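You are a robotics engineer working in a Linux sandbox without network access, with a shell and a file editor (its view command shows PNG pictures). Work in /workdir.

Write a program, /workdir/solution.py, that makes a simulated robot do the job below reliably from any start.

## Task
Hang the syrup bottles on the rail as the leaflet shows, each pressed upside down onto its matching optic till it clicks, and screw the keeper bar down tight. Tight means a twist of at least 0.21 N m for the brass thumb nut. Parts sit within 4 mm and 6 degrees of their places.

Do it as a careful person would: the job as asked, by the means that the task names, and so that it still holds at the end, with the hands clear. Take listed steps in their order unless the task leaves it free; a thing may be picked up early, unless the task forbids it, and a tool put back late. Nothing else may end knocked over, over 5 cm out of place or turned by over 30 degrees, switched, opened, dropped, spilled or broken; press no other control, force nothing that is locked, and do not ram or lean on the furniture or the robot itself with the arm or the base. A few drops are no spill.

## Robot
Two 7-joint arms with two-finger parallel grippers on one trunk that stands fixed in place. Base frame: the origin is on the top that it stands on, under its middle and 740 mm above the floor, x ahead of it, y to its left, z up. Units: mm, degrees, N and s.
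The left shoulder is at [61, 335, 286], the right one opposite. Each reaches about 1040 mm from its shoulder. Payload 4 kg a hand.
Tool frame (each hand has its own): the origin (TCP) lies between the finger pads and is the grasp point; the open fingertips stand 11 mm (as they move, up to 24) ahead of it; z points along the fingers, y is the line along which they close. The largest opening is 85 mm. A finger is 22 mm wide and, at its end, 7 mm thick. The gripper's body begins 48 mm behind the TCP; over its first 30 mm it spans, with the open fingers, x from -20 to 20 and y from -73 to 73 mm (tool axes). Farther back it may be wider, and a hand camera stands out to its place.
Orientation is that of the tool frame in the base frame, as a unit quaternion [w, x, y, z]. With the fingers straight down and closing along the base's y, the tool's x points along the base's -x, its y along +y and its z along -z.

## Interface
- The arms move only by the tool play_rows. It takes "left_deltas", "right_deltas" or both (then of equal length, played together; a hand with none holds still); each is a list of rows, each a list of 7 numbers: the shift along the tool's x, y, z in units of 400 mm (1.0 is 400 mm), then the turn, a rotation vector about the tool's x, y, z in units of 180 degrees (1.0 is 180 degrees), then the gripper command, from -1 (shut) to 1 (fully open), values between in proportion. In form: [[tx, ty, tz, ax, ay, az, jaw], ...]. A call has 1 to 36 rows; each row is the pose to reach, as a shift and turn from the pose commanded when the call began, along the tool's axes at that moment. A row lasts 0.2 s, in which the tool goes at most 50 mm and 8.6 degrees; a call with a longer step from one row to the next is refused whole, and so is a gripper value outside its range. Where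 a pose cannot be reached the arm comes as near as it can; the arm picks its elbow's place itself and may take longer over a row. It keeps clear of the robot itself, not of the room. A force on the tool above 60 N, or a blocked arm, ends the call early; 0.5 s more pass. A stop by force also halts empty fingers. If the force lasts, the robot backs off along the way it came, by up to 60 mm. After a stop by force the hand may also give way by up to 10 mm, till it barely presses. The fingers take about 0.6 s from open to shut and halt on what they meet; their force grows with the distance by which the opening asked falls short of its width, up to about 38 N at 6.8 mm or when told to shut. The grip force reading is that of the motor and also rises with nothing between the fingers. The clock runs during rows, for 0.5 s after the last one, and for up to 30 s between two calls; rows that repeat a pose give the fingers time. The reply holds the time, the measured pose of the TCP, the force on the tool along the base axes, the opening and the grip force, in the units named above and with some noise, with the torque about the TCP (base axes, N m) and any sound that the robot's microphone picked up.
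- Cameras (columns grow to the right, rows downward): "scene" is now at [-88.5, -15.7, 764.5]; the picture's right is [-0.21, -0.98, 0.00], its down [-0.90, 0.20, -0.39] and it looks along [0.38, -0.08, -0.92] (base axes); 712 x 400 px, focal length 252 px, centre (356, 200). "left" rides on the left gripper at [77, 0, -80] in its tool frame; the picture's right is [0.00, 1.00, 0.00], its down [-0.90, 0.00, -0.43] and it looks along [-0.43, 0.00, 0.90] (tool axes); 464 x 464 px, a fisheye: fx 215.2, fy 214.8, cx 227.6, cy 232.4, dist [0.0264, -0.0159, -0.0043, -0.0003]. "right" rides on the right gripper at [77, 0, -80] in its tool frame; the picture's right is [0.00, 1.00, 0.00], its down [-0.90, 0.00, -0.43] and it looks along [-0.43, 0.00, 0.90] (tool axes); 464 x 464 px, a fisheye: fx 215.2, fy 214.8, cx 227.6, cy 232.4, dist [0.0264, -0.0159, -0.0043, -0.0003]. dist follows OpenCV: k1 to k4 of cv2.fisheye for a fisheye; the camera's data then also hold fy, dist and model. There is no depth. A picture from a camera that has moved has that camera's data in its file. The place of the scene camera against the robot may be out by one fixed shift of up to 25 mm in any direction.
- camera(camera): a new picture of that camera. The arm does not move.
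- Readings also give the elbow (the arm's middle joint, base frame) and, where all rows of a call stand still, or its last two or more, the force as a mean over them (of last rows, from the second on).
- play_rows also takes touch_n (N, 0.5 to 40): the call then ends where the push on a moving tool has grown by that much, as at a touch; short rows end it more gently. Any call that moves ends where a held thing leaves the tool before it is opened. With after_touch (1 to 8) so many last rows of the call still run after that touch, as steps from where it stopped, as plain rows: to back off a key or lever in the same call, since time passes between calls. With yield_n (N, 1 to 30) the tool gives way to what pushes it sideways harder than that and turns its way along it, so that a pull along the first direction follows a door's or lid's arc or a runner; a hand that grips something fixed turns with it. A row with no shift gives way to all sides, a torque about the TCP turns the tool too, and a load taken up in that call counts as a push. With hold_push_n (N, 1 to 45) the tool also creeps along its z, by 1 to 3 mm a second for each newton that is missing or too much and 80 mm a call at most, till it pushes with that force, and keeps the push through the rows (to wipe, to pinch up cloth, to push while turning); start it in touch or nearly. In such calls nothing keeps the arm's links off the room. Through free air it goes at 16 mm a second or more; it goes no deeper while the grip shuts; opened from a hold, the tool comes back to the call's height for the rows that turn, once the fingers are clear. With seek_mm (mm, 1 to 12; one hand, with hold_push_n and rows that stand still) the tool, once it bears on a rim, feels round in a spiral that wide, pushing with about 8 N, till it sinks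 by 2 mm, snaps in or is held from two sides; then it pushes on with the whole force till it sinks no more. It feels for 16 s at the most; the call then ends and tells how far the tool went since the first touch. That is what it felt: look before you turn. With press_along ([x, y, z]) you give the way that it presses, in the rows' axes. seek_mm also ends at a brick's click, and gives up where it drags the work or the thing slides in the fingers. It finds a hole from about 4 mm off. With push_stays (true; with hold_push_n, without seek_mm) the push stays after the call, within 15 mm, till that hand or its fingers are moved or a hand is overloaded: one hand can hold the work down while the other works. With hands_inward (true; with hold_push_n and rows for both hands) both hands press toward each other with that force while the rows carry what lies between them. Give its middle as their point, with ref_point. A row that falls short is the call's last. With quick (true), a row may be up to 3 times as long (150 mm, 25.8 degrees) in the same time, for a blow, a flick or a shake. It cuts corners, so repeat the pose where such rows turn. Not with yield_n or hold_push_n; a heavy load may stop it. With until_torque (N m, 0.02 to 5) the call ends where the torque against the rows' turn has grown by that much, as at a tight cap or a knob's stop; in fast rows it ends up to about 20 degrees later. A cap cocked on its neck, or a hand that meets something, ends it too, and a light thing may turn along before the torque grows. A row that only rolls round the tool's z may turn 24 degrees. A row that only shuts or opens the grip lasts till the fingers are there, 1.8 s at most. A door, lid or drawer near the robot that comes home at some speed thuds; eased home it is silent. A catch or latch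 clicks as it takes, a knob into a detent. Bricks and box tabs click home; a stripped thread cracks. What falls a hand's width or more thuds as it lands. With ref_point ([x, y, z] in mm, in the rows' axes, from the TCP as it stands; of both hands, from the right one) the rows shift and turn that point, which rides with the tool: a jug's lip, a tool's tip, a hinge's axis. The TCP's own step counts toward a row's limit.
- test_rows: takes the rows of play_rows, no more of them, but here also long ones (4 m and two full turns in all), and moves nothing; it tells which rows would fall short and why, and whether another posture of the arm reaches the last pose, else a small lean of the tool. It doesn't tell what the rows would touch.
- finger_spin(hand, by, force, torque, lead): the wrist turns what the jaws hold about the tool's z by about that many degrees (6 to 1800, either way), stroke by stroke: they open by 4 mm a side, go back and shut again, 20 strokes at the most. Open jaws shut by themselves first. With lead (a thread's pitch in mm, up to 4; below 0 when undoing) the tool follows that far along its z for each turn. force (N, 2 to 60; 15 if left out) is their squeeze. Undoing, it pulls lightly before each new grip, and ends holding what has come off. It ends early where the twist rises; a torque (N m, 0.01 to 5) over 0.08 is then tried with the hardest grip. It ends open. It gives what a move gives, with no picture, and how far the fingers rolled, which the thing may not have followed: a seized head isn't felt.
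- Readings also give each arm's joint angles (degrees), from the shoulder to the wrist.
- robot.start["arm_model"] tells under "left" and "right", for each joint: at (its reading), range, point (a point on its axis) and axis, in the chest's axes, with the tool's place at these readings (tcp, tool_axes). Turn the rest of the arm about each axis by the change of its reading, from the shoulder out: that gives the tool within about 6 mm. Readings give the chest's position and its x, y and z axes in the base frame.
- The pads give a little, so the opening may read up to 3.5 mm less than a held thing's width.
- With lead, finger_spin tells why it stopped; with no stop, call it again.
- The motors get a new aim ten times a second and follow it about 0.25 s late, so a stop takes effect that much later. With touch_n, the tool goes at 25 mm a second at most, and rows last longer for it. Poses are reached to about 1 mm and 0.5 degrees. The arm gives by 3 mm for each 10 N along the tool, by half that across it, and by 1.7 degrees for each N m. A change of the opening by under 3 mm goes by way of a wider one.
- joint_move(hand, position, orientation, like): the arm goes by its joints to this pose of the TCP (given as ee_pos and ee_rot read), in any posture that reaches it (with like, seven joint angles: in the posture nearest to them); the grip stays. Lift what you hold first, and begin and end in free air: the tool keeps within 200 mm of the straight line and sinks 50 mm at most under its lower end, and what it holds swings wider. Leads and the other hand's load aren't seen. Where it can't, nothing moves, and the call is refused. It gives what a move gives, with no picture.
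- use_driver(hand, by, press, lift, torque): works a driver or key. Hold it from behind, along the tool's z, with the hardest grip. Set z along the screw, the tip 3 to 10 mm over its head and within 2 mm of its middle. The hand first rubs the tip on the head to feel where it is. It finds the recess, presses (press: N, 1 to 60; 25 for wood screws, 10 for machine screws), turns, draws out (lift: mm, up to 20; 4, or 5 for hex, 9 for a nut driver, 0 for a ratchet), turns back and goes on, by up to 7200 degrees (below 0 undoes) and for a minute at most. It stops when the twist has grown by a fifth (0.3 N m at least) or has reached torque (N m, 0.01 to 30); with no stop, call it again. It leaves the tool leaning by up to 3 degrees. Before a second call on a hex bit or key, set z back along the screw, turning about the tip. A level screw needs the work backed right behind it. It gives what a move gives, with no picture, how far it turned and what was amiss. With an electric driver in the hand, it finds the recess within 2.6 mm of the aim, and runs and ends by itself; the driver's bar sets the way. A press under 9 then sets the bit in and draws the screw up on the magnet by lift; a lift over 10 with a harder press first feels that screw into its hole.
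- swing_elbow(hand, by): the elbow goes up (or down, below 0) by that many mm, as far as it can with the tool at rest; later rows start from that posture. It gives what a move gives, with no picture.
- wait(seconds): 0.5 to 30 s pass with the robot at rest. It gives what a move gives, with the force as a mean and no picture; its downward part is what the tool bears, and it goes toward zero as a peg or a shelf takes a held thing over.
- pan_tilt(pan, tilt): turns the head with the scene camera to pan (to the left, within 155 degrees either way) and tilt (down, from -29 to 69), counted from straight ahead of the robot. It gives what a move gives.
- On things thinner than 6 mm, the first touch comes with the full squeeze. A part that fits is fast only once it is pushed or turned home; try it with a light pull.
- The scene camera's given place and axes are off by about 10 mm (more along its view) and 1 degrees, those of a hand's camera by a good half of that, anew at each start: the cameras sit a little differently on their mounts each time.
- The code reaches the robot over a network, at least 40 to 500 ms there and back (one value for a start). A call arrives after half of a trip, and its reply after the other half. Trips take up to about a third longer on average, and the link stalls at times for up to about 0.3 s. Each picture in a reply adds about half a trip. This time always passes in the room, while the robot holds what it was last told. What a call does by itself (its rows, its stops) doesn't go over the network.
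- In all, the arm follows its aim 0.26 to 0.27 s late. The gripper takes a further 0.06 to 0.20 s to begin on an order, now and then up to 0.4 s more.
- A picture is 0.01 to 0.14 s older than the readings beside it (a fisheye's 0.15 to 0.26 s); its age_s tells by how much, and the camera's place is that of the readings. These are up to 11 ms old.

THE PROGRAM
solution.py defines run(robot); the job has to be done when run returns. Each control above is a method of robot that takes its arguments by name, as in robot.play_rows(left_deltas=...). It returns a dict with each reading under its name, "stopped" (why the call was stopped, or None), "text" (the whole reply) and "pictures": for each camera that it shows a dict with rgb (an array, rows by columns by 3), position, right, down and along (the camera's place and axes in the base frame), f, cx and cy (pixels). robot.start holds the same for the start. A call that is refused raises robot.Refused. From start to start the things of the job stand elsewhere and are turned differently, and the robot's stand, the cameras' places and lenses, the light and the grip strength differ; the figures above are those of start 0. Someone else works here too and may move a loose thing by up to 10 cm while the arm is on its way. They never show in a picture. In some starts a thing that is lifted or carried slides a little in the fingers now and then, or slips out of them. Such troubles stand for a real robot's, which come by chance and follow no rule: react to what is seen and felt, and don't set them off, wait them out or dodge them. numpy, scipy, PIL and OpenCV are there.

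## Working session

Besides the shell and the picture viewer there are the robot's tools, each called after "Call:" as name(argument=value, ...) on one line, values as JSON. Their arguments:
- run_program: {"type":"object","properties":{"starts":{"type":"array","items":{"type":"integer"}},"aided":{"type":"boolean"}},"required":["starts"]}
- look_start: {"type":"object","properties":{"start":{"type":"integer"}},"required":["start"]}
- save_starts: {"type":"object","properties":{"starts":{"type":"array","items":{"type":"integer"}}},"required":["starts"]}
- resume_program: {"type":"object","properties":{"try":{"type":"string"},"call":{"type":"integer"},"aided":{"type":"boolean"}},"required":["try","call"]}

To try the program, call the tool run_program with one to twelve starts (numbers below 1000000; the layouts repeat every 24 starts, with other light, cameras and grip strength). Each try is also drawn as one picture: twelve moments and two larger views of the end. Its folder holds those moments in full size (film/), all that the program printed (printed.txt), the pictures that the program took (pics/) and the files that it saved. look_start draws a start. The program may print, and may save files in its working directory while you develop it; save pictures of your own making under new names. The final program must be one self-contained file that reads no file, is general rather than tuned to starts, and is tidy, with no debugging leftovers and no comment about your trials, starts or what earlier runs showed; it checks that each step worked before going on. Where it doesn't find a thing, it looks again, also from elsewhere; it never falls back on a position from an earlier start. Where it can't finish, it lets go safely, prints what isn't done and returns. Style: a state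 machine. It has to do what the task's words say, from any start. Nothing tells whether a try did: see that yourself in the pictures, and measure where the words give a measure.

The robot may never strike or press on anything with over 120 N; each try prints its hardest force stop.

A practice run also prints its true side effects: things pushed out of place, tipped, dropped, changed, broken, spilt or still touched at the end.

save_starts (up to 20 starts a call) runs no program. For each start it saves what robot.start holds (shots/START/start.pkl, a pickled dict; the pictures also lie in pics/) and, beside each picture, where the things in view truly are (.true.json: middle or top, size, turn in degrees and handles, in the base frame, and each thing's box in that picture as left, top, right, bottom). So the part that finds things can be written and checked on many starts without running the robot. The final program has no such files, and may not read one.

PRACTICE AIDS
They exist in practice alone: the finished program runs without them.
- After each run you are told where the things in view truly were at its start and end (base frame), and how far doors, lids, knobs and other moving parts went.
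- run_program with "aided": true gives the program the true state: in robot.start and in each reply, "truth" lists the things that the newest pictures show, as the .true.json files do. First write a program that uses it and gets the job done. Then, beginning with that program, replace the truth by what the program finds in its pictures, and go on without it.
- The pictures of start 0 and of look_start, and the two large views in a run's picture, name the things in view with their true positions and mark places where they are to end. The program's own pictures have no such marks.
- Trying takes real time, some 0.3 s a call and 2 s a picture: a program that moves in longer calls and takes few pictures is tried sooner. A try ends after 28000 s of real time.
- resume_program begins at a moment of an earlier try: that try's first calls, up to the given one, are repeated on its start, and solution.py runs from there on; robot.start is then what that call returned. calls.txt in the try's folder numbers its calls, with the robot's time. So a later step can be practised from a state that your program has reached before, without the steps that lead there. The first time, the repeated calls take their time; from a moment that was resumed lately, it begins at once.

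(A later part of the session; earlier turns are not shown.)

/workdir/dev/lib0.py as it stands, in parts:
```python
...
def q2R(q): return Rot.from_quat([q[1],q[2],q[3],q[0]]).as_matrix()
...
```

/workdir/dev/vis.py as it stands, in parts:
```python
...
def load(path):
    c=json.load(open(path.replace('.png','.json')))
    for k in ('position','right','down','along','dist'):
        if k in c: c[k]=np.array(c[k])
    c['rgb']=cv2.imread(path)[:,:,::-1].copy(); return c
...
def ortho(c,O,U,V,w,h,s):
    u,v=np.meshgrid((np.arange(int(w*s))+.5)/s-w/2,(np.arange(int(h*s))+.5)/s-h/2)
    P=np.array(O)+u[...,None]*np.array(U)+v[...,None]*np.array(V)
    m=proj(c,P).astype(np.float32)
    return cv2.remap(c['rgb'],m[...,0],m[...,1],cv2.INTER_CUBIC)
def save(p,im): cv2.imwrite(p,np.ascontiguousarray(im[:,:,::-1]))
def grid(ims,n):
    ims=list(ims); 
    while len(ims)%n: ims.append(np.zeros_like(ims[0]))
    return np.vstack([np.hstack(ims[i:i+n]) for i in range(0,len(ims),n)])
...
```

View /workdir/v/a.png

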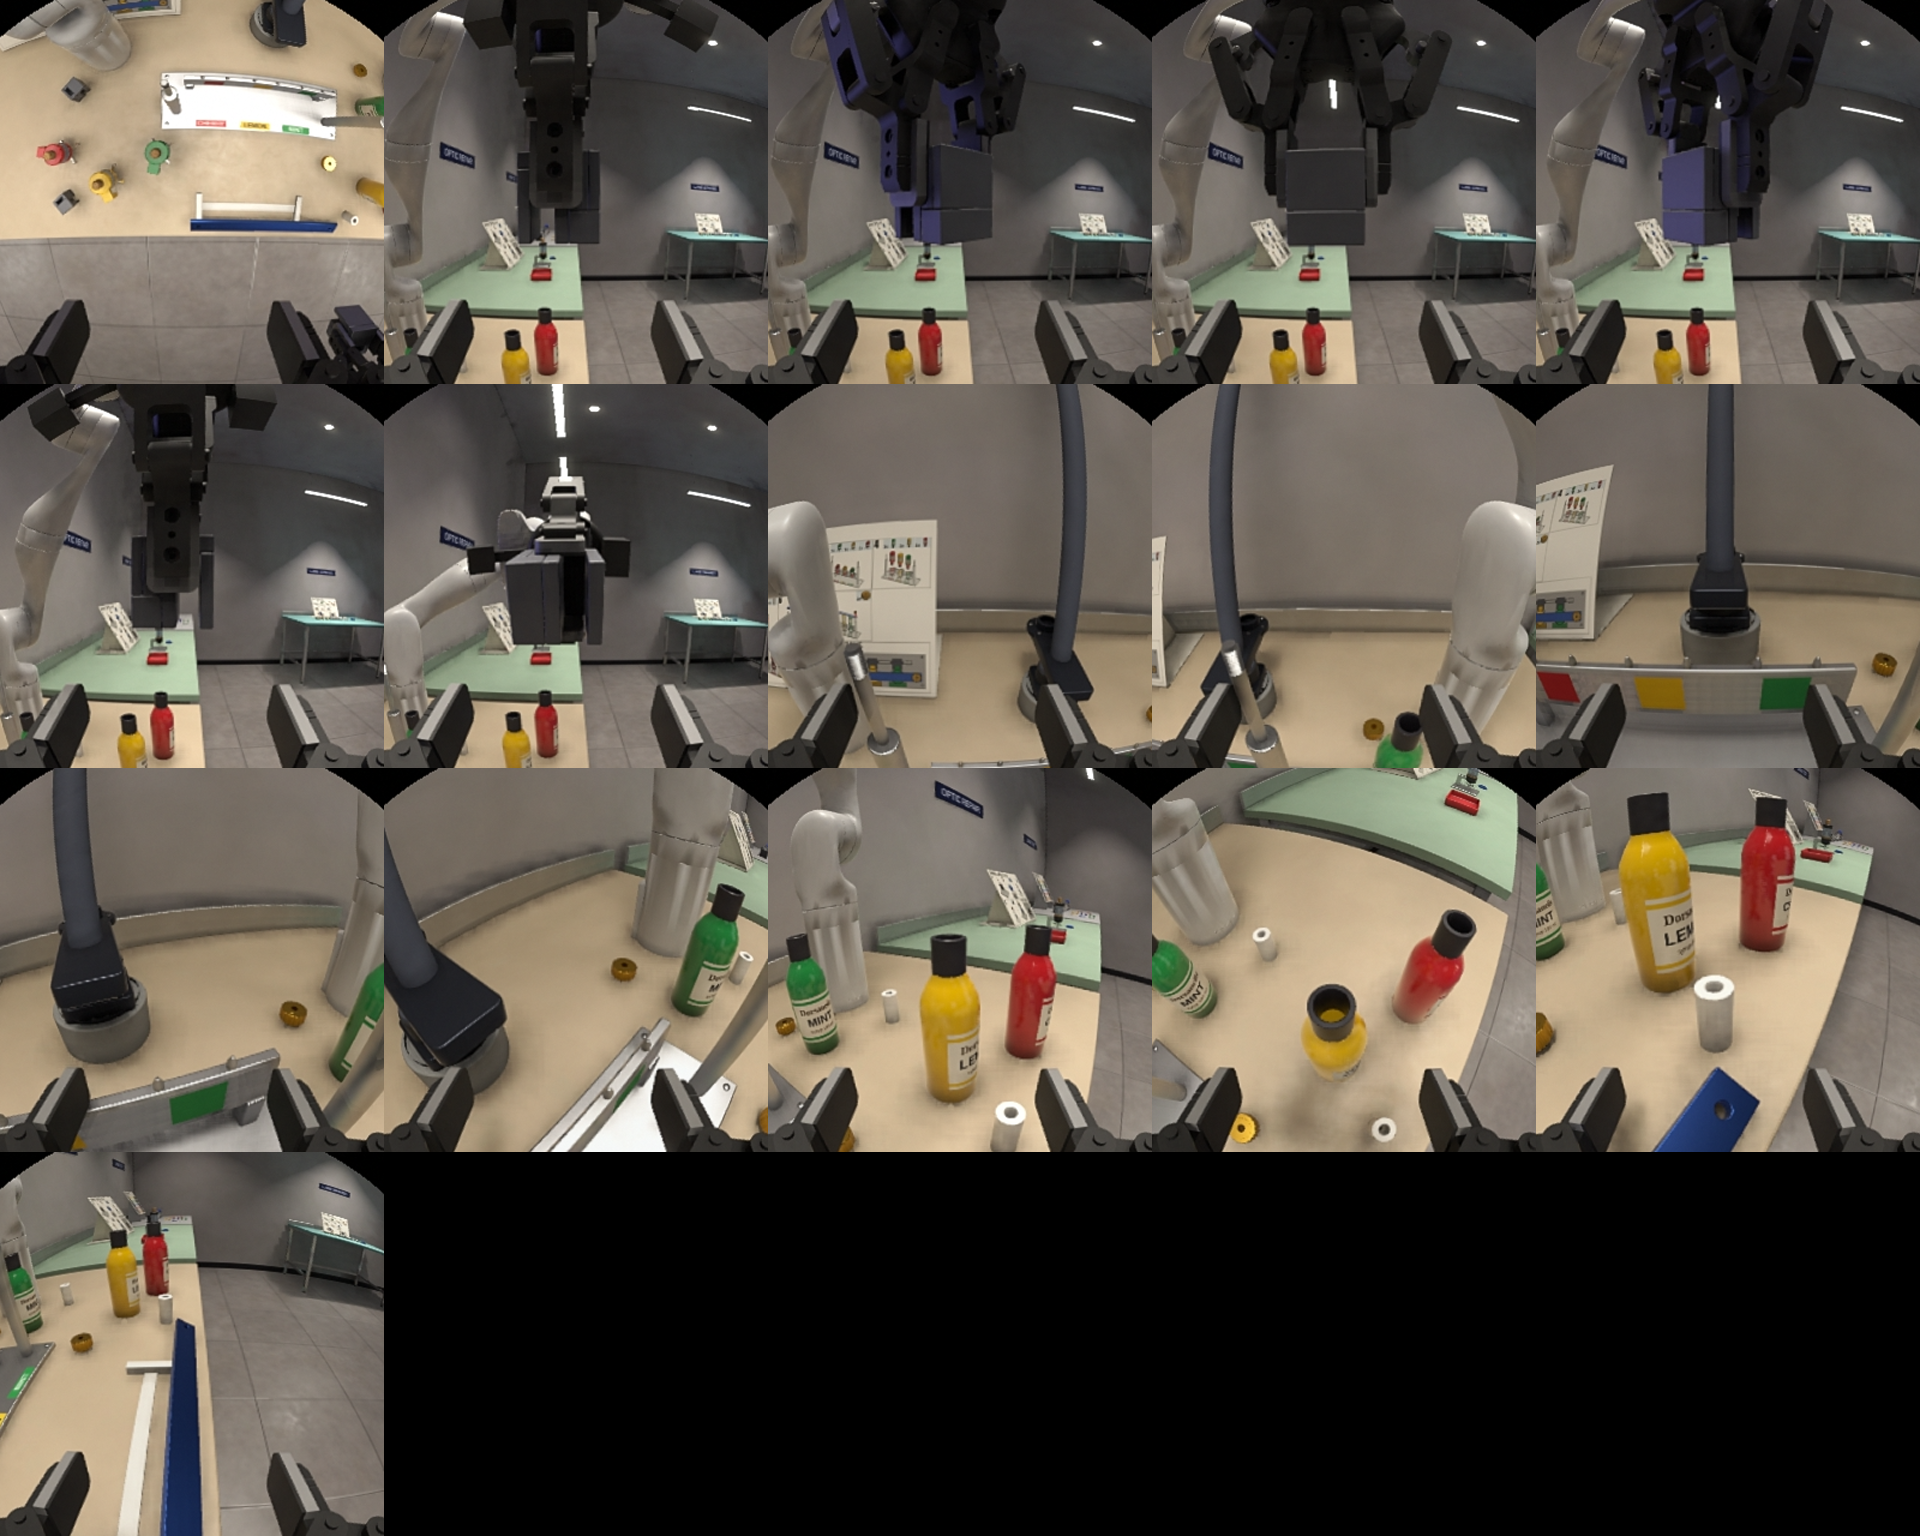

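```bash
cd /workdir; python3 -c "
from dev.lib0 import *
np.set_printoptions(suppress=True,precision=3,linewidth=150)
for s in range(0,24,3):
    d=pickle.load(open(f'shots/{s}/start.pkl','rb'))
    for h in ('left','right'):
        c=d['pictures'][h]; R=q2R(d[h+'_ee_rot']); p=np.array(d[h+'_ee_pos'])
        M=R.T@np.column_stack([c['right'],c['down'],c['along']])
        print(s,h,R.T@(c['position']-p),np.degrees(Rot.from_matrix(M@CAMR.T).as_rotvec()),c['f'],c['fy'],c['cx'],c['cy'],c['dist'], d['pictures']['scene']['f'])
"; python3 -c "
from dev.vis import *
g=lambda f:(255*(load(f)['rgb']/255.)**.55).astype(np.uint8)
ims=[up(g('runs/007_start22/pics/'+f+'_right.png')[110:260,150:300],3.4) for f in ('019','021','026','028','033')]
ims.append(up(g('runs/005_start22/pics/026_left.png')[185:285,175:275],5.1))
save('v/a.png',grid(ims,3))
"
```

```text
0 left [ 76.9  -0.8 -80.1] [-0.01   0.    -0.059] 215.2 214.8 227.6 232.4 [ 0.026 -0.016 -0.004 -0.   ] 251.5
0 right [ 76.9   0.5 -80.9] [-0.034 -0.026 -0.059] 215.2 214.8 227.6 232.4 [ 0.026 -0.016 -0.004 -0.   ] 251.5
3 left [ 78.1   0.5 -80.2] [0.051 0.033 0.056] 215.2 214.8 227.6 232.4 [ 0.026 -0.016 -0.004 -0.   ] 294.7
3 right [ 76.2  -0.2 -80.8] [0.026 0.064 0.073] 215.2 214.8 227.6 232.4 [ 0.026 -0.016 -0.004 -0.   ] 294.7
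6 left [ 75.8  -0.5 -80.2] [ 0.093 -0.115  0.069] 215.2 214.8 227.6 232.4 [ 0.026 -0.016 -0.004 -0.   ] 331.3
6 right [ 77.8   0.3 -80.8] [ 0.074 -0.146  0.059] 215.2 214.8 227.6 232.4 [ 0.026 -0.016 -0.004 -0.   ] 331.3
9 left [ 76.1     0.139 -80.3  ] [0.044 0.015 0.054] 215.2 214.8 227.6 232.4 [ 0.026 -0.016 -0.004 -0.   ] 276.6
9 right [ 77.4   0.1 -80.9] [0.098 0.044 0.059] 215.2 214.8 227.6 232.4 [ 0.026 -0.016 -0.004 -0.   ] 276.6
12 left [ 77.4  -0.6 -80.1] [-0.028  0.013  0.096] 215.2 214.8 227.6 232.4 [ 0.026 -0.016 -0.004 -0.   ] 244.6
12 right [ 76.5   0.8 -80.7] [-0.042  0.033  0.08 ] 215.2 214.8 227.6 232.4 [ 0.026 -0.016 -0.004 -0.   ] 244.6
15 left [ 77.6  -0.6 -80.3] [-0.033  0.002 -0.013] 215.2 214.8 227.6 232.4 [ 0.026 -0.016 -0.004 -0.   ] 250.5
15 right [ 76.4   0.5 -80.7] [-0.047 -0.023 -0.005] 215.2 214.8 227.6 232.4 [ 0.026 -0.016 -0.004 -0.   ] 250.5
18 left [ 76.   -0.4 -80.2] [0.057 0.008 0.001] 215.2 214.8 227.6 232.4 [ 0.026 -0.016 -0.004 -0.   ] 271.4
18 right [ 77.8   0.2 -80.6] [0.039 0.    0.009] 215.2 214.8 227.6 232.4 [ 0.026 -0.016 -0.004 -0.   ] 271.4
21 left [ 76.2   0.1 -80.3] [-0.011  0.008 -0.005] 215.2 214.8 227.6 232.4 [ 0.026 -0.016 -0.004 -0.   ] 305.8
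21 right [ 77.5  -0.1 -80.7] [-0.03   0.002 -0.031] 215.2 214.8 227.6 232.4 [ 0.026 -0.016 -0.004 -0.   ] 305.8
```

View /workdir/v/a.png

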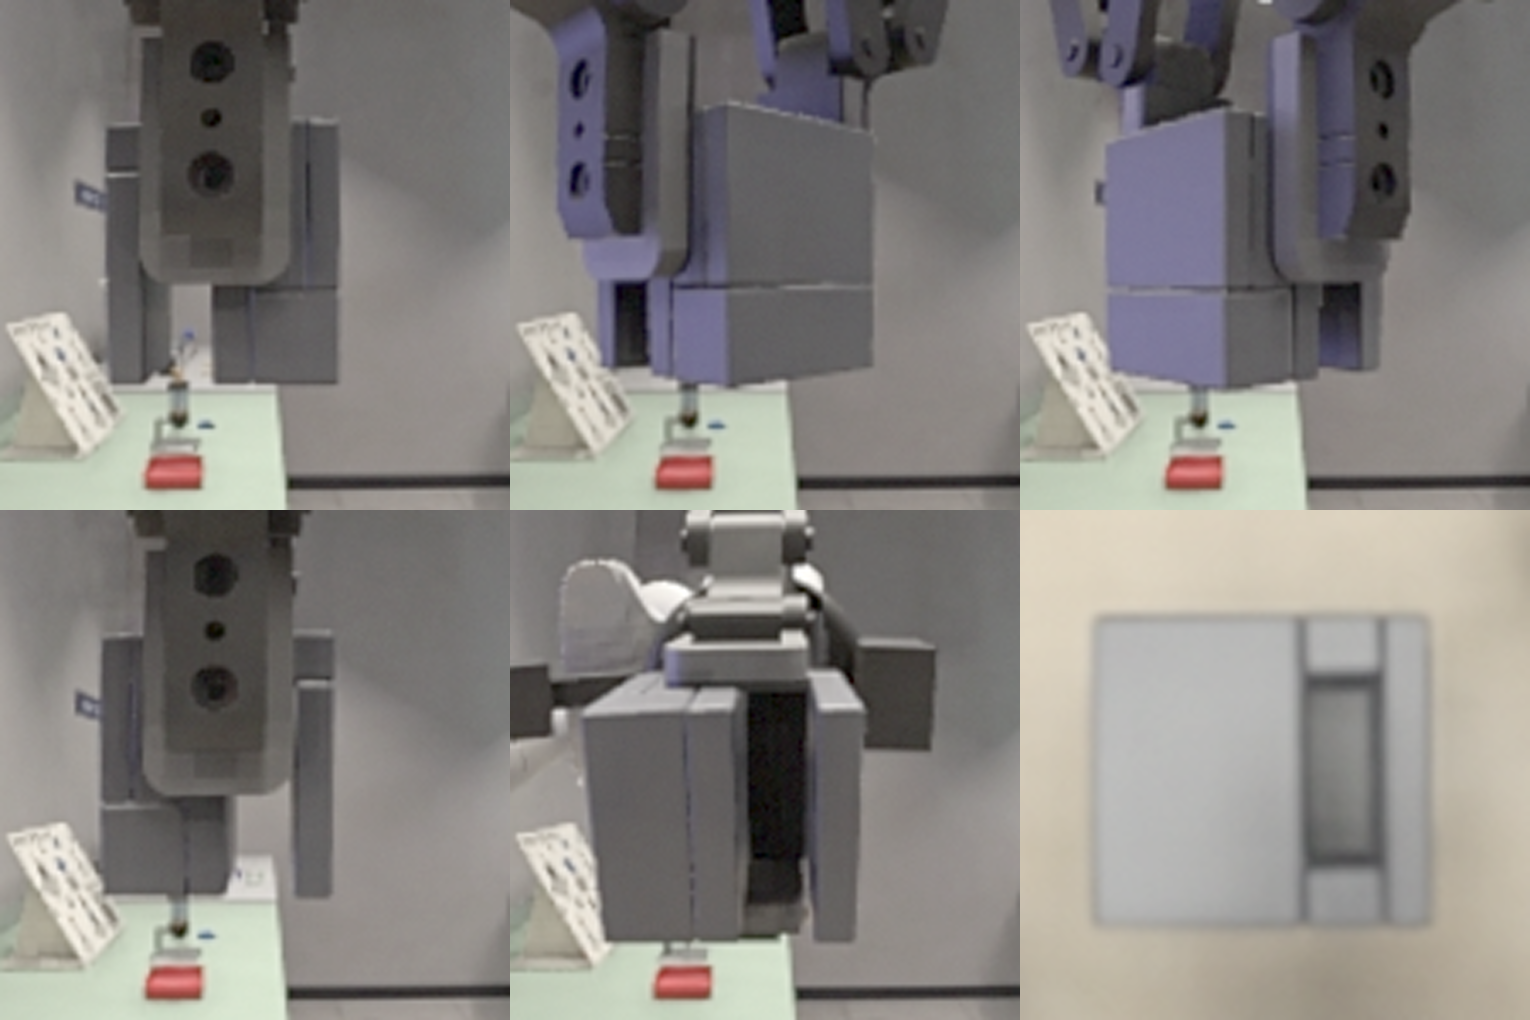

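```bash
cd /workdir; cat >> dev/vis.py <<'E'
def ruled(c,O,U,V,w,h,s,step=10,g=0.8):
    im=(255*(ortho(c,O,U,V,w,h,s)/255.)**g).astype(np.uint8); O=np.array(O,float)
    u0=O@np.array(U); v0=O@np.array(V); ov=im.copy()
    for u in np.arange(np.ceil((u0-w/2)/step)*step,u0+w/2,step):
        x=int((u-u0+w/2)*s); cv2.line(ov,(x,0),(x,im.shape[0]),(0,255,255),1)
    for v in np.arange(np.ceil((v0-h/2)/step)*step,v0+h/2,step):
        y=int((v-v0+h/2)*s); cv2.line(ov,(0,y),(im.shape[1],y),(0,255,255),1)
    im=cv2.addWeighted(im,.8,ov,.2,0)
    for u in np.arange(np.ceil((u0-w/2)/step/2)*step*2,u0+w/2,step*2): cv2.putText(im,f'{u:.0f}',(int((u-u0+w/2)*s)-8,10),0,.35,(255,0,255),1)
    for v in np.arange(np.ceil((v0-h/2)/step/2)*step*2,v0+h/2,step*2): cv2.putText(im,f'{v:.0f}',(0,int((v-v0+h/2)*s)+4),0,.35,(255,0,255),1)
    return im
E
python3 -c "
from dev.vis import *
L=lambda r,f:load(glob.glob(f'runs/{r}_*/pics/{f}_*.png')[0])
a=ruled(L('005','006'),[150,-90,5],[0,1,0],[1,0,0],240,150,3.5)
b=ruled(L('005','026'),[150,90,5],[0,1,0],[1,0,0],240,150,3.5)
c=ruled(L('007','047'),[120,40,70],[0,1,0],[0,0,-1],240,150,3.5)
d=ruled(L('005','032'),[120,0,95],[0,1,0],[1,0,0],300,187.5,2.8)
e=ruled(L('007','040'),[160,-158,230],[0,1,0],[0,0,-1],120,150,3.5)
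f=ruled(L('007','044'),[160,158,230],[0,1,0],[0,0,-1],120,150,3.5)
g=ruled(L('006','022'),[430,0,360],[-1,0,0],[0,0,-1],100,125,4.2)
h=ruled(L('007','058'),[335,246,80],[.866,.5,0],[0,0,-1],140,175,3)
save('v/a.png',grid([a,b,c,d,np.hstack([e,f]),np.hstack([g,h])],2))
"
```

```text
(no output)
```

View /workdir/v/a.png

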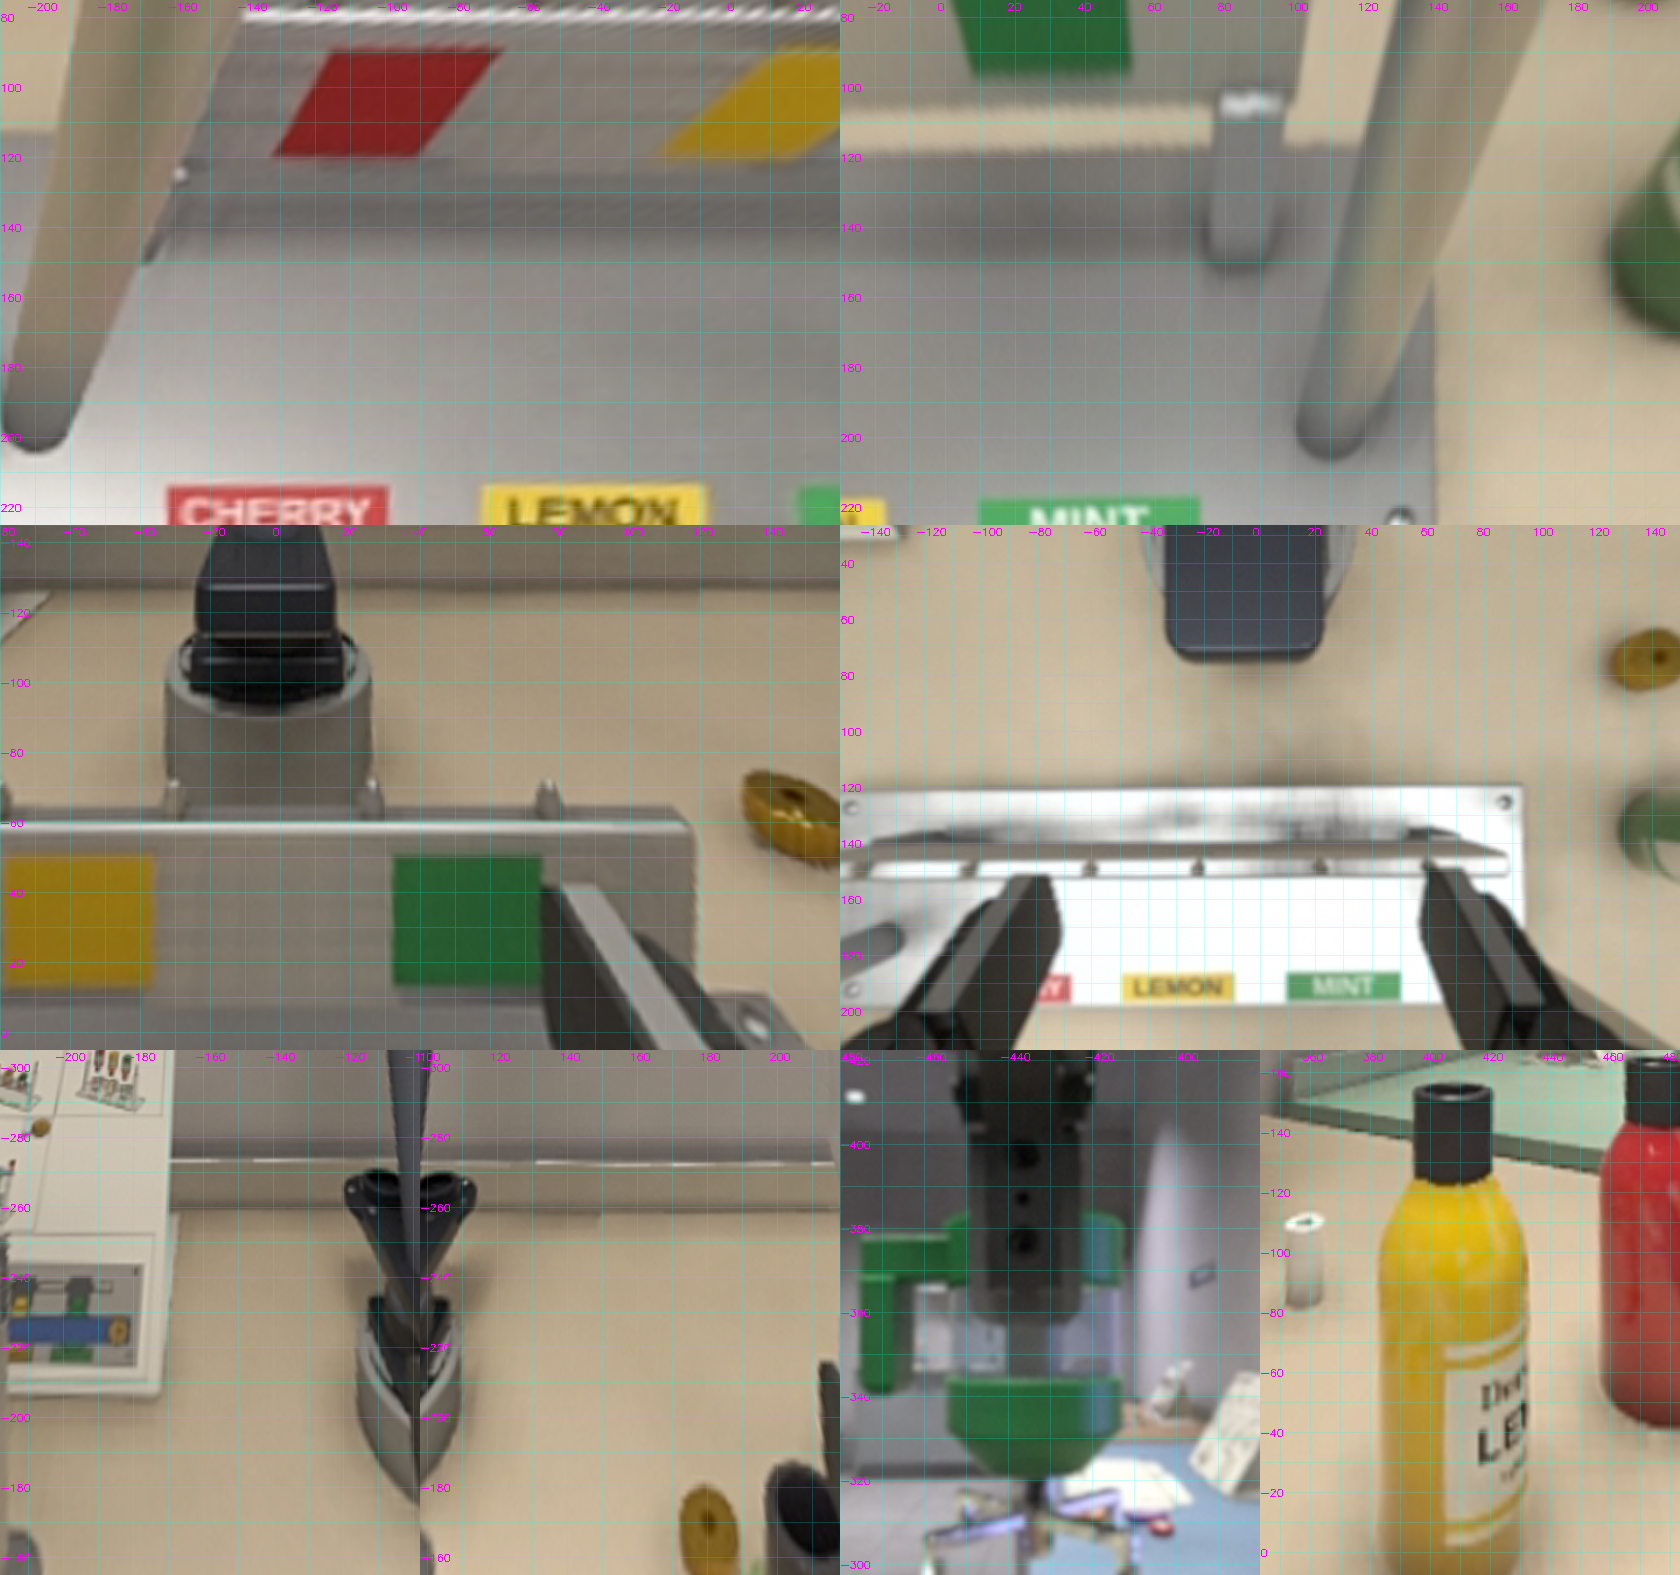

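```bash
cd /workdir; mkdir -p src; cat > src/a_math.py <<'E'
EX, EY, EZ = np.eye(3)
HANDS = ("left", "right")


def unit(v):
    v = np.asarray(v, float)
    return v / (np.linalg.norm(v, axis=-1, keepdims=True) + 1e-12)


def norm(v):
    return np.linalg.norm(v, axis=-1)


def wrap(angle, period=360.0):
    return (angle + period / 2) % period - period / 2


def turn(axis, degrees):
    """Rotation matrices about one unit axis, for one angle or an array of them."""
    k = np.array([[0, -axis[2], axis[1]], [axis[2], 0, -axis[0]], [-axis[1], axis[0], 0]])
    a = np.radians(np.asarray(degrees, float))[..., None, None]
    return np.eye(3) + np.sin(a) * k + (1 - np.cos(a)) * (k @ k)


def pose(position=(0, 0, 0), rotation=np.eye(3)):
    position, rotation = np.asarray(position, float), np.asarray(rotation, float)
    out = np.zeros(np.broadcast_shapes(position.shape[:-1], rotation.shape[:-2]) + (4, 4))
    out[..., :3, :3], out[..., :3, 3], out[..., 3, 3] = rotation, position, 1
    return out


def upright(x, y, z=0.0, yaw=0.0):
    return pose((x, y, z), turn(EZ, yaw))


def inverse(t):
    r = np.swapaxes(t[..., :3, :3], -1, -2)
    return pose(-(r @ t[..., :3, 3:])[..., 0], r)


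def apply(t, points):
    return np.asarray(points, float) @ np.swapaxes(t[..., :3, :3], -1, -2) + (
        t[..., None, :3, 3] if t.ndim > 2 else t[:3, 3])


def shifted(t, by):
    out = np.array(t)
    out[..., :3, 3] += by
    return out


def twist(v):
    """The pose that shifts by v[:3] (mm) and turns by the rotation vector v[3:] (degrees)."""
    return pose(v[:3], Rotation.from_rotvec(v[3:], degrees=True).as_matrix())


def untwist(t):
    return np.r_[t[:3, 3], Rotation.from_matrix(t[:3, :3]).as_rotvec(degrees=True)]


def between(a, b, share):
    """The pose that lies this share of the straight way from a to b."""
    return a @ twist(untwist(inverse(a) @ b) * share)


def yaw_of(t):
    return float(np.degrees(np.arctan2(t[1, 0], t[0, 0])))


def angle_between(a, b):
    return np.degrees(np.arccos(np.clip(np.sum(unit(a) * unit(b), axis=-1), -1, 1)))
E
cat > src/a0_head.py <<'E'
import itertools

import cv2
import numpy as np
from scipy import ndimage
from scipy.spatial.transform import Rotation

E
cat > src/b_shape.py <<'E'
class Shape:
    """Boxes and turned solids, with the edges that a camera can see on them."""

    def __init__(self, spacing=2.0):
        self.spacing = spacing
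        self.boxes, self.cones, self.outlines = [], [], []
        self.points, self.tangents = np.zeros((0, 3)), np.zeros((0, 3))

    def _count(self, length):
        return max(2, int(length / self.spacing))

    def _add(self, points, tangents):
        self.points = np.vstack([self.points, points])
        self.tangents = np.vstack([self.tangents, np.broadcast_to(tangents, points.shape)])

    def line(self, a, b):
        a, b = np.array(a, float), np.array(b, float)
        n = self._count(norm(b - a))
        self._add(a + (b - a) * ((np.arange(n) + 1) / (n + 1))[:, None], unit(b - a))

    def loop(self, *corners):
        for a, b in zip(corners, corners[1:] + corners[:1]):
            self.line(a, b)

    def ring(self, radius, z, at=(0, 0), arc=(-180, 180)):
        n = max(8, self._count(radius * np.radians(arc[1] - arc[0])))
        a = np.radians(arc[0] + (arc[1] - arc[0]) * (np.arange(n) + 0.5) / n)
        c, s = np.cos(a), np.sin(a)
        self._add(np.column_stack([at[0] + radius * c, at[1] + radius * s, np.full(n, z)]),
                  np.column_stack([-s, c, 0 * c]))

    def box(self, x, y, z, edges="xyz"):
        lo, hi = np.array([sorted(x), sorted(y), sorted(z)], float).T
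        self.boxes.append((lo, hi))
        for axis in ("xyz".index(e) for e in edges):
            for corner in itertools.product(*[(lo[i],) if i == axis else (lo[i], hi[i]) for i in range(3)]):
                self.line(corner, corner + np.eye(3)[axis] * (hi - lo))

    def lathe(self, profile, at=(0, 0), outline=True):
        """A solid turned about an upright axis; profile lists (radius, height) upward."""
        for (r0, z0), (r1, z1) in zip(profile, profile[1:]):
            self.cones.append((*at, r0, z0, r1, z1))
            if outline:
                n = self._count(np.hypot(r1 - r0, z1 - z0))
                for s in (np.arange(n) + 1) / (n + 1):
                    self.outlines.append((*at, r0 + (r1 - r0) * s, z0 + (z1 - z0) * s, (r1 - r0) / (z1 - z0)))

    def edges(self, eye):
        """Edge points, their tangents and which of them count, seen from eye (own frame)."""
        if not self.outlines:
            return self.points, self.tangents, np.ones(len(self.points), bool)
        x, y, r, z, slope = np.tile(np.array(self.outlines), (2, 1)).T
        cosine = (r + slope * (eye[2] - z)) / (np.hypot(eye[0] - x, eye[1] - y) + 1e-9)
        side = np.repeat([1, -1], len(self.outlines))
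        a = np.arctan2(eye[1] - y, eye[0] - x) + side * np.arccos(np.clip(cosine, -1, 1))
        c, s = np.cos(a), np.sin(a)
        return (np.vstack([self.points, np.column_stack([x + r * c, y + r * s, z])]),
                np.vstack([self.tangents, unit(np.column_stack([slope * c, slope * s, 1 + 0 * c]))]),
                np.r_[np.ones(len(self.points), bool), np.abs(cosine) < 0.9])

    def hides(self, points, eye, grow=-0.3):
        """Whether the solids, grown by so much, stand between each point and the eye."""
        ray = (eye - points)[:, None]
        ray = np.where(np.abs(ray) < 1e-6, 1e-6, ray)
        start = points[:, None]
        hidden = np.zeros(len(points), bool)
        if self.boxes:
            lo, hi = np.array(self.boxes).transpose(1, 0, 2)
            a, b = (lo - grow - start) / ray, (hi + grow - start) / ray
            hidden |= (np.maximum(np.minimum(a, b).max(2), 0) < np.minimum(np.maximum(a, b).min(2), 1)).any(1)
        if self.cones:
            x, y, r0, z0, r1, z1 = np.array(self.cones).T
            a, b = (z0 - grow - start[..., 2]) / ray[..., 2], (z1 + grow - start[..., 2]) / ray[..., 2]
            near, far = np.maximum(np.minimum(a, b), 0), np.minimum(np.maximum(a, b), 1)
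            slope = (r1 - r0) / (z1 - z0)
            px, py, pr = start[..., 0] - x, start[..., 1] - y, r0 + grow + slope * (start[..., 2] - z0)
            dx, dy, dr = ray[..., 0], ray[..., 1], slope * ray[..., 2]
            qa, qb, qc = dx ** 2 + dy ** 2 - dr ** 2, px * dx + py * dy - pr * dr, px ** 2 + py ** 2 - pr ** 2
            best = np.clip(-qb / np.where(np.abs(qa) < 1e-9, 1e-9, qa), near, far)
            least = np.min([qa * t * t + 2 * qb * t + qc for t in (near, far, best)], axis=0)
            hidden |= ((least < 0) & (near < far)).any(1)
        return hidden

    def corners(self):
        """Points whose hull holds the shape."""
        out = [c for lo, hi in self.boxes for c in itertools.product(*zip(lo, hi))]
        for x, y, r0, z0, r1, z1 in self.cones:
            out += [(x + r * np.cos(a), y + r * np.sin(a), z) for r, z in ((r0, z0), (r1, z1))
                    for a in np.arange(8) * np.pi / 4]
        return np.array(out)
E
cat > dev/shapes.py <<'E'
import numpy as np
from core import *
D0=dict(pl_x=60,pl_y=183,pl_z=5,post_x=22,post_y=158,post_r=10,post_z=212,stud_r=4,stud_z=280,lab_x0=41,lab_x1=58,lab_w=32,pitch=90,
 rail_x0=-33,rail_x1=-23,rail_y=140,rail_z0=40,rail_z1=82,pat_w=17.5,pat_z0=44,pat_z1=74,peg_y=21,peg_r=3,peg_z=90,
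 b_x0=-18.5,b_x1=18.5,b_y=17,b_z=42,b_s0=-12.5,b_s1=-1.5,b_sz=34,b_p0=4.5,b_p1=13.5,b_py=11,
 o_r=21,o_z1=82,o_z0=67,o_z2=44,o_z3=36,o_z4=22,o_r4=10,o_cr=8.5,o_cz=103,o_hx=-40,o_hx1=-32,o_hy=10.5,o_hz1=78,o_hz0=69,o_tz=42,
 t_r=25,t_z1=95,t_r2=22.5,t_z2=110,t_r3=14,t_z3=125,t_nr=13,t_ni=9.5,t_z=150,t_l0=18,t_l1=82,t_la=60,
 s_r=11,s_i=5,s_z=45,n_r=15.5,n_i=4,n_z=18,k_y=172,k_x=15,k_z=8,k_hy=158,k_hr=5,
 g_x=11,g_t=7,g_l=38,g_z=11)
class NS:
    def __init__(s,d): s.__dict__.update(d)
def stand(D):
    d=NS(D); s=Shape(4)
    s.box((-d.pl_x,d.pl_x),(-d.pl_y,d.pl_y),(0,d.pl_z),'')
    s.loop(*[(a*d.pl_x,b*d.pl_y,d.pl_z) for a,b in ((1,1),(1,-1),(-1,-1),(-1,1))])
    s.box((d.rail_x0,d.rail_x1),(-d.rail_y,d.rail_y),(d.rail_z0,d.rail_z1))
    for sg in (1,-1):
        at=(d.post_x,sg*d.post_y)
        s.lathe([(d.post_r,d.pl_z),(d.post_r,d.post_z)],at); s.ring(d.post_r,d.post_z,at)
        s.lathe([(d.stud_r,d.post_z),(d.stud_r,d.stud_z)],at); s.ring(d.stud_r,d.stud_z,at)
    s.spacing=2
    for y in (-d.pitch,0,d.pitch):
        s.loop((d.lab_x0,y-d.lab_w,d.pl_z),(d.lab_x1,y-d.lab_w,d.pl_z),(d.lab_x1,y+d.lab_w,d.pl_z),(d.lab_x0,y+d.lab_w,d.pl_z))
        s.loop((d.rail_x1,y-d.pat_w,d.pat_z0),(d.rail_x1,y+d.pat_w,d.pat_z0),(d.rail_x1,y+d.pat_w,d.pat_z1),(d.rail_x1,y-d.pat_w,d.pat_z1))
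        for sg in (1,-1): s.lathe([(d.peg_r,d.rail_z1),(d.peg_r*.4,d.peg_z)],((d.rail_x0+d.rail_x1)/2,y+sg*d.peg_y))
    return s
def bracket(D):
    d=NS(D); s=Shape(2); y=(-d.b_y,d.b_y)
    s.box((d.b_x0,d.b_s0),y,(0,d.b_z),''); s.box((d.b_s1,d.b_x1),y,(0,d.b_z),''); s.box((d.b_x0,d.b_x1),y,(d.b_sz,d.b_z),'')
    prof=[(d.b_x0,0),(d.b_x0,d.b_z),(d.b_x1,d.b_z),(d.b_x1,0),(d.b_s1,0),(d.b_s1,d.b_sz),(d.b_s0,d.b_sz),(d.b_s0,0)]
    for yy in y: s.loop(*[(x,yy,z) for x,z in prof])
    for x,z in prof: s.line((x,y[0],z),(x,y[1],z))
    s.loop((d.b_p0,-d.b_py,d.b_z),(d.b_p1,-d.b_py,d.b_z),(d.b_p1,d.b_py,d.b_z),(d.b_p0,d.b_py,d.b_z))
    return s
def optic(D):
    d=NS(D); s=Shape(2)
    s.lathe([(d.o_r,d.o_z0),(d.o_r,d.o_z1)]); s.ring(d.o_r,d.o_z1); s.ring(d.o_r,d.o_z0)
    s.lathe([(d.o_r-1.5,d.o_z2),(d.o_r-1.5,d.o_z0)],outline=False)
    s.lathe([(d.o_r4,d.o_z4),(d.o_r,d.o_z3),(d.o_r,d.o_z2)]); s.ring(d.o_r,d.o_z2)
    s.lathe([(d.o_cr,d.o_z1),(d.o_cr,d.o_cz-4),(d.o_cr-1.2,d.o_cz)]); s.ring(d.o_cr-1.2,d.o_cz); s.ring(d.o_cr,d.o_z1)
    s.box((d.o_hx,-15),(-d.o_hy,d.o_hy),(d.o_hz0,d.o_hz1),''); s.box((d.o_hx,d.o_hx1),(-d.o_hy,d.o_hy),(d.o_tz,d.o_hz1),'')
    prof=[(-18,d.o_hz1),(d.o_hx,d.o_hz1),(d.o_hx,d.o_tz),(d.o_hx1,d.o_tz),(d.o_hx1,d.o_hz0),(-18,d.o_hz0)]
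    for yy in (-d.o_hy,d.o_hy):
        for a,b in zip(prof,prof[1:]): s.line((a[0],yy,a[1]),(b[0],yy,b[1]))
    for x,z in prof[1:4]: s.line((x,-d.o_hy,z),(x,d.o_hy,z))
    return s
def bottle(D):
    d=NS(D); s=Shape(3)
    s.lathe([(d.t_r,3),(d.t_r,d.t_z1),(d.t_r2,d.t_z2),(d.t_r3,d.t_z3)]); s.ring(d.t_r-.5,1.5)
    s.spacing=2
    s.lathe([(d.t_nr,d.t_z3),(d.t_nr,d.t_z)]); s.ring(d.t_nr,d.t_z); s.ring(d.t_ni,d.t_z); s.ring(d.t_nr,d.t_z3+.5)
    for z in (d.t_l0,d.t_l1): s.ring(d.t_r,z,arc=(-d.t_la,d.t_la))
    for a in np.radians([-d.t_la,d.t_la]): s.line((d.t_r*np.cos(a),d.t_r*np.sin(a),d.t_l0),(d.t_r*np.cos(a),d.t_r*np.sin(a),d.t_l1))
    return s
def tube(r,i,z):
    s=Shape(1.5); s.lathe([(r,0),(r,z)]); s.ring(r,0); s.ring(r,z); s.ring(i,z); return s
def sleeve(D): return tube(D['s_r'],D['s_i'],D['s_z'])
def nut(D): return tube(D['n_r'],D['n_i'],D['n_z'])
def bar(D):
    d=NS(D); s=Shape(4); s.box((-d.k_x,d.k_x),(-d.k_y,d.k_y),(-d.k_z/2,d.k_z/2)); s.spacing=1.5
    for sg in (1,-1): s.ring(d.k_hr,d.k_z/2,(0,sg*d.k_hy))
    return s
def grip(D,w=85.3):
    d=NS(D); s=Shape(2); tip=d.g_z
    for sg in (1,-1):
        s.box((-d.g_x,d.g_x),(sg*w/2,sg*(w/2+d.g_t)),(tip-d.g_l,tip))
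    return s
E
cat src/a0_head.py src/a_math.py src/b_shape.py > core.py
python3 -c "
from dev.vis import *
L=lambda r,f:load(glob.glob(f'runs/{r}_*/pics/{f}_*.png')[0])
def ray(c,u,v):
    x,y=(u-c['cx'])/c['f'],(v-c['cy'])/c['fy']; td=np.hypot(x,y); t=td; k=c['dist']
    for i in range(10): t=td/(1+k[0]*t**2+k[1]*t**4+k[2]*t**6+k[3]*t**8)
    return np.sin(t)*(x*c['right']+y*c['down'])/td+np.cos(t)*c['along']
c=L('007','040')
for u,v in ((141.7,240),(166.7,318.3)):
    r=ray(c,u,v); print(c['position']+r*(195-c['position'][0])/r[0])
"
```

```text
[ 195.         -202.29879373  274.15304998]
[ 195.         -202.90014501  201.22420914]
```

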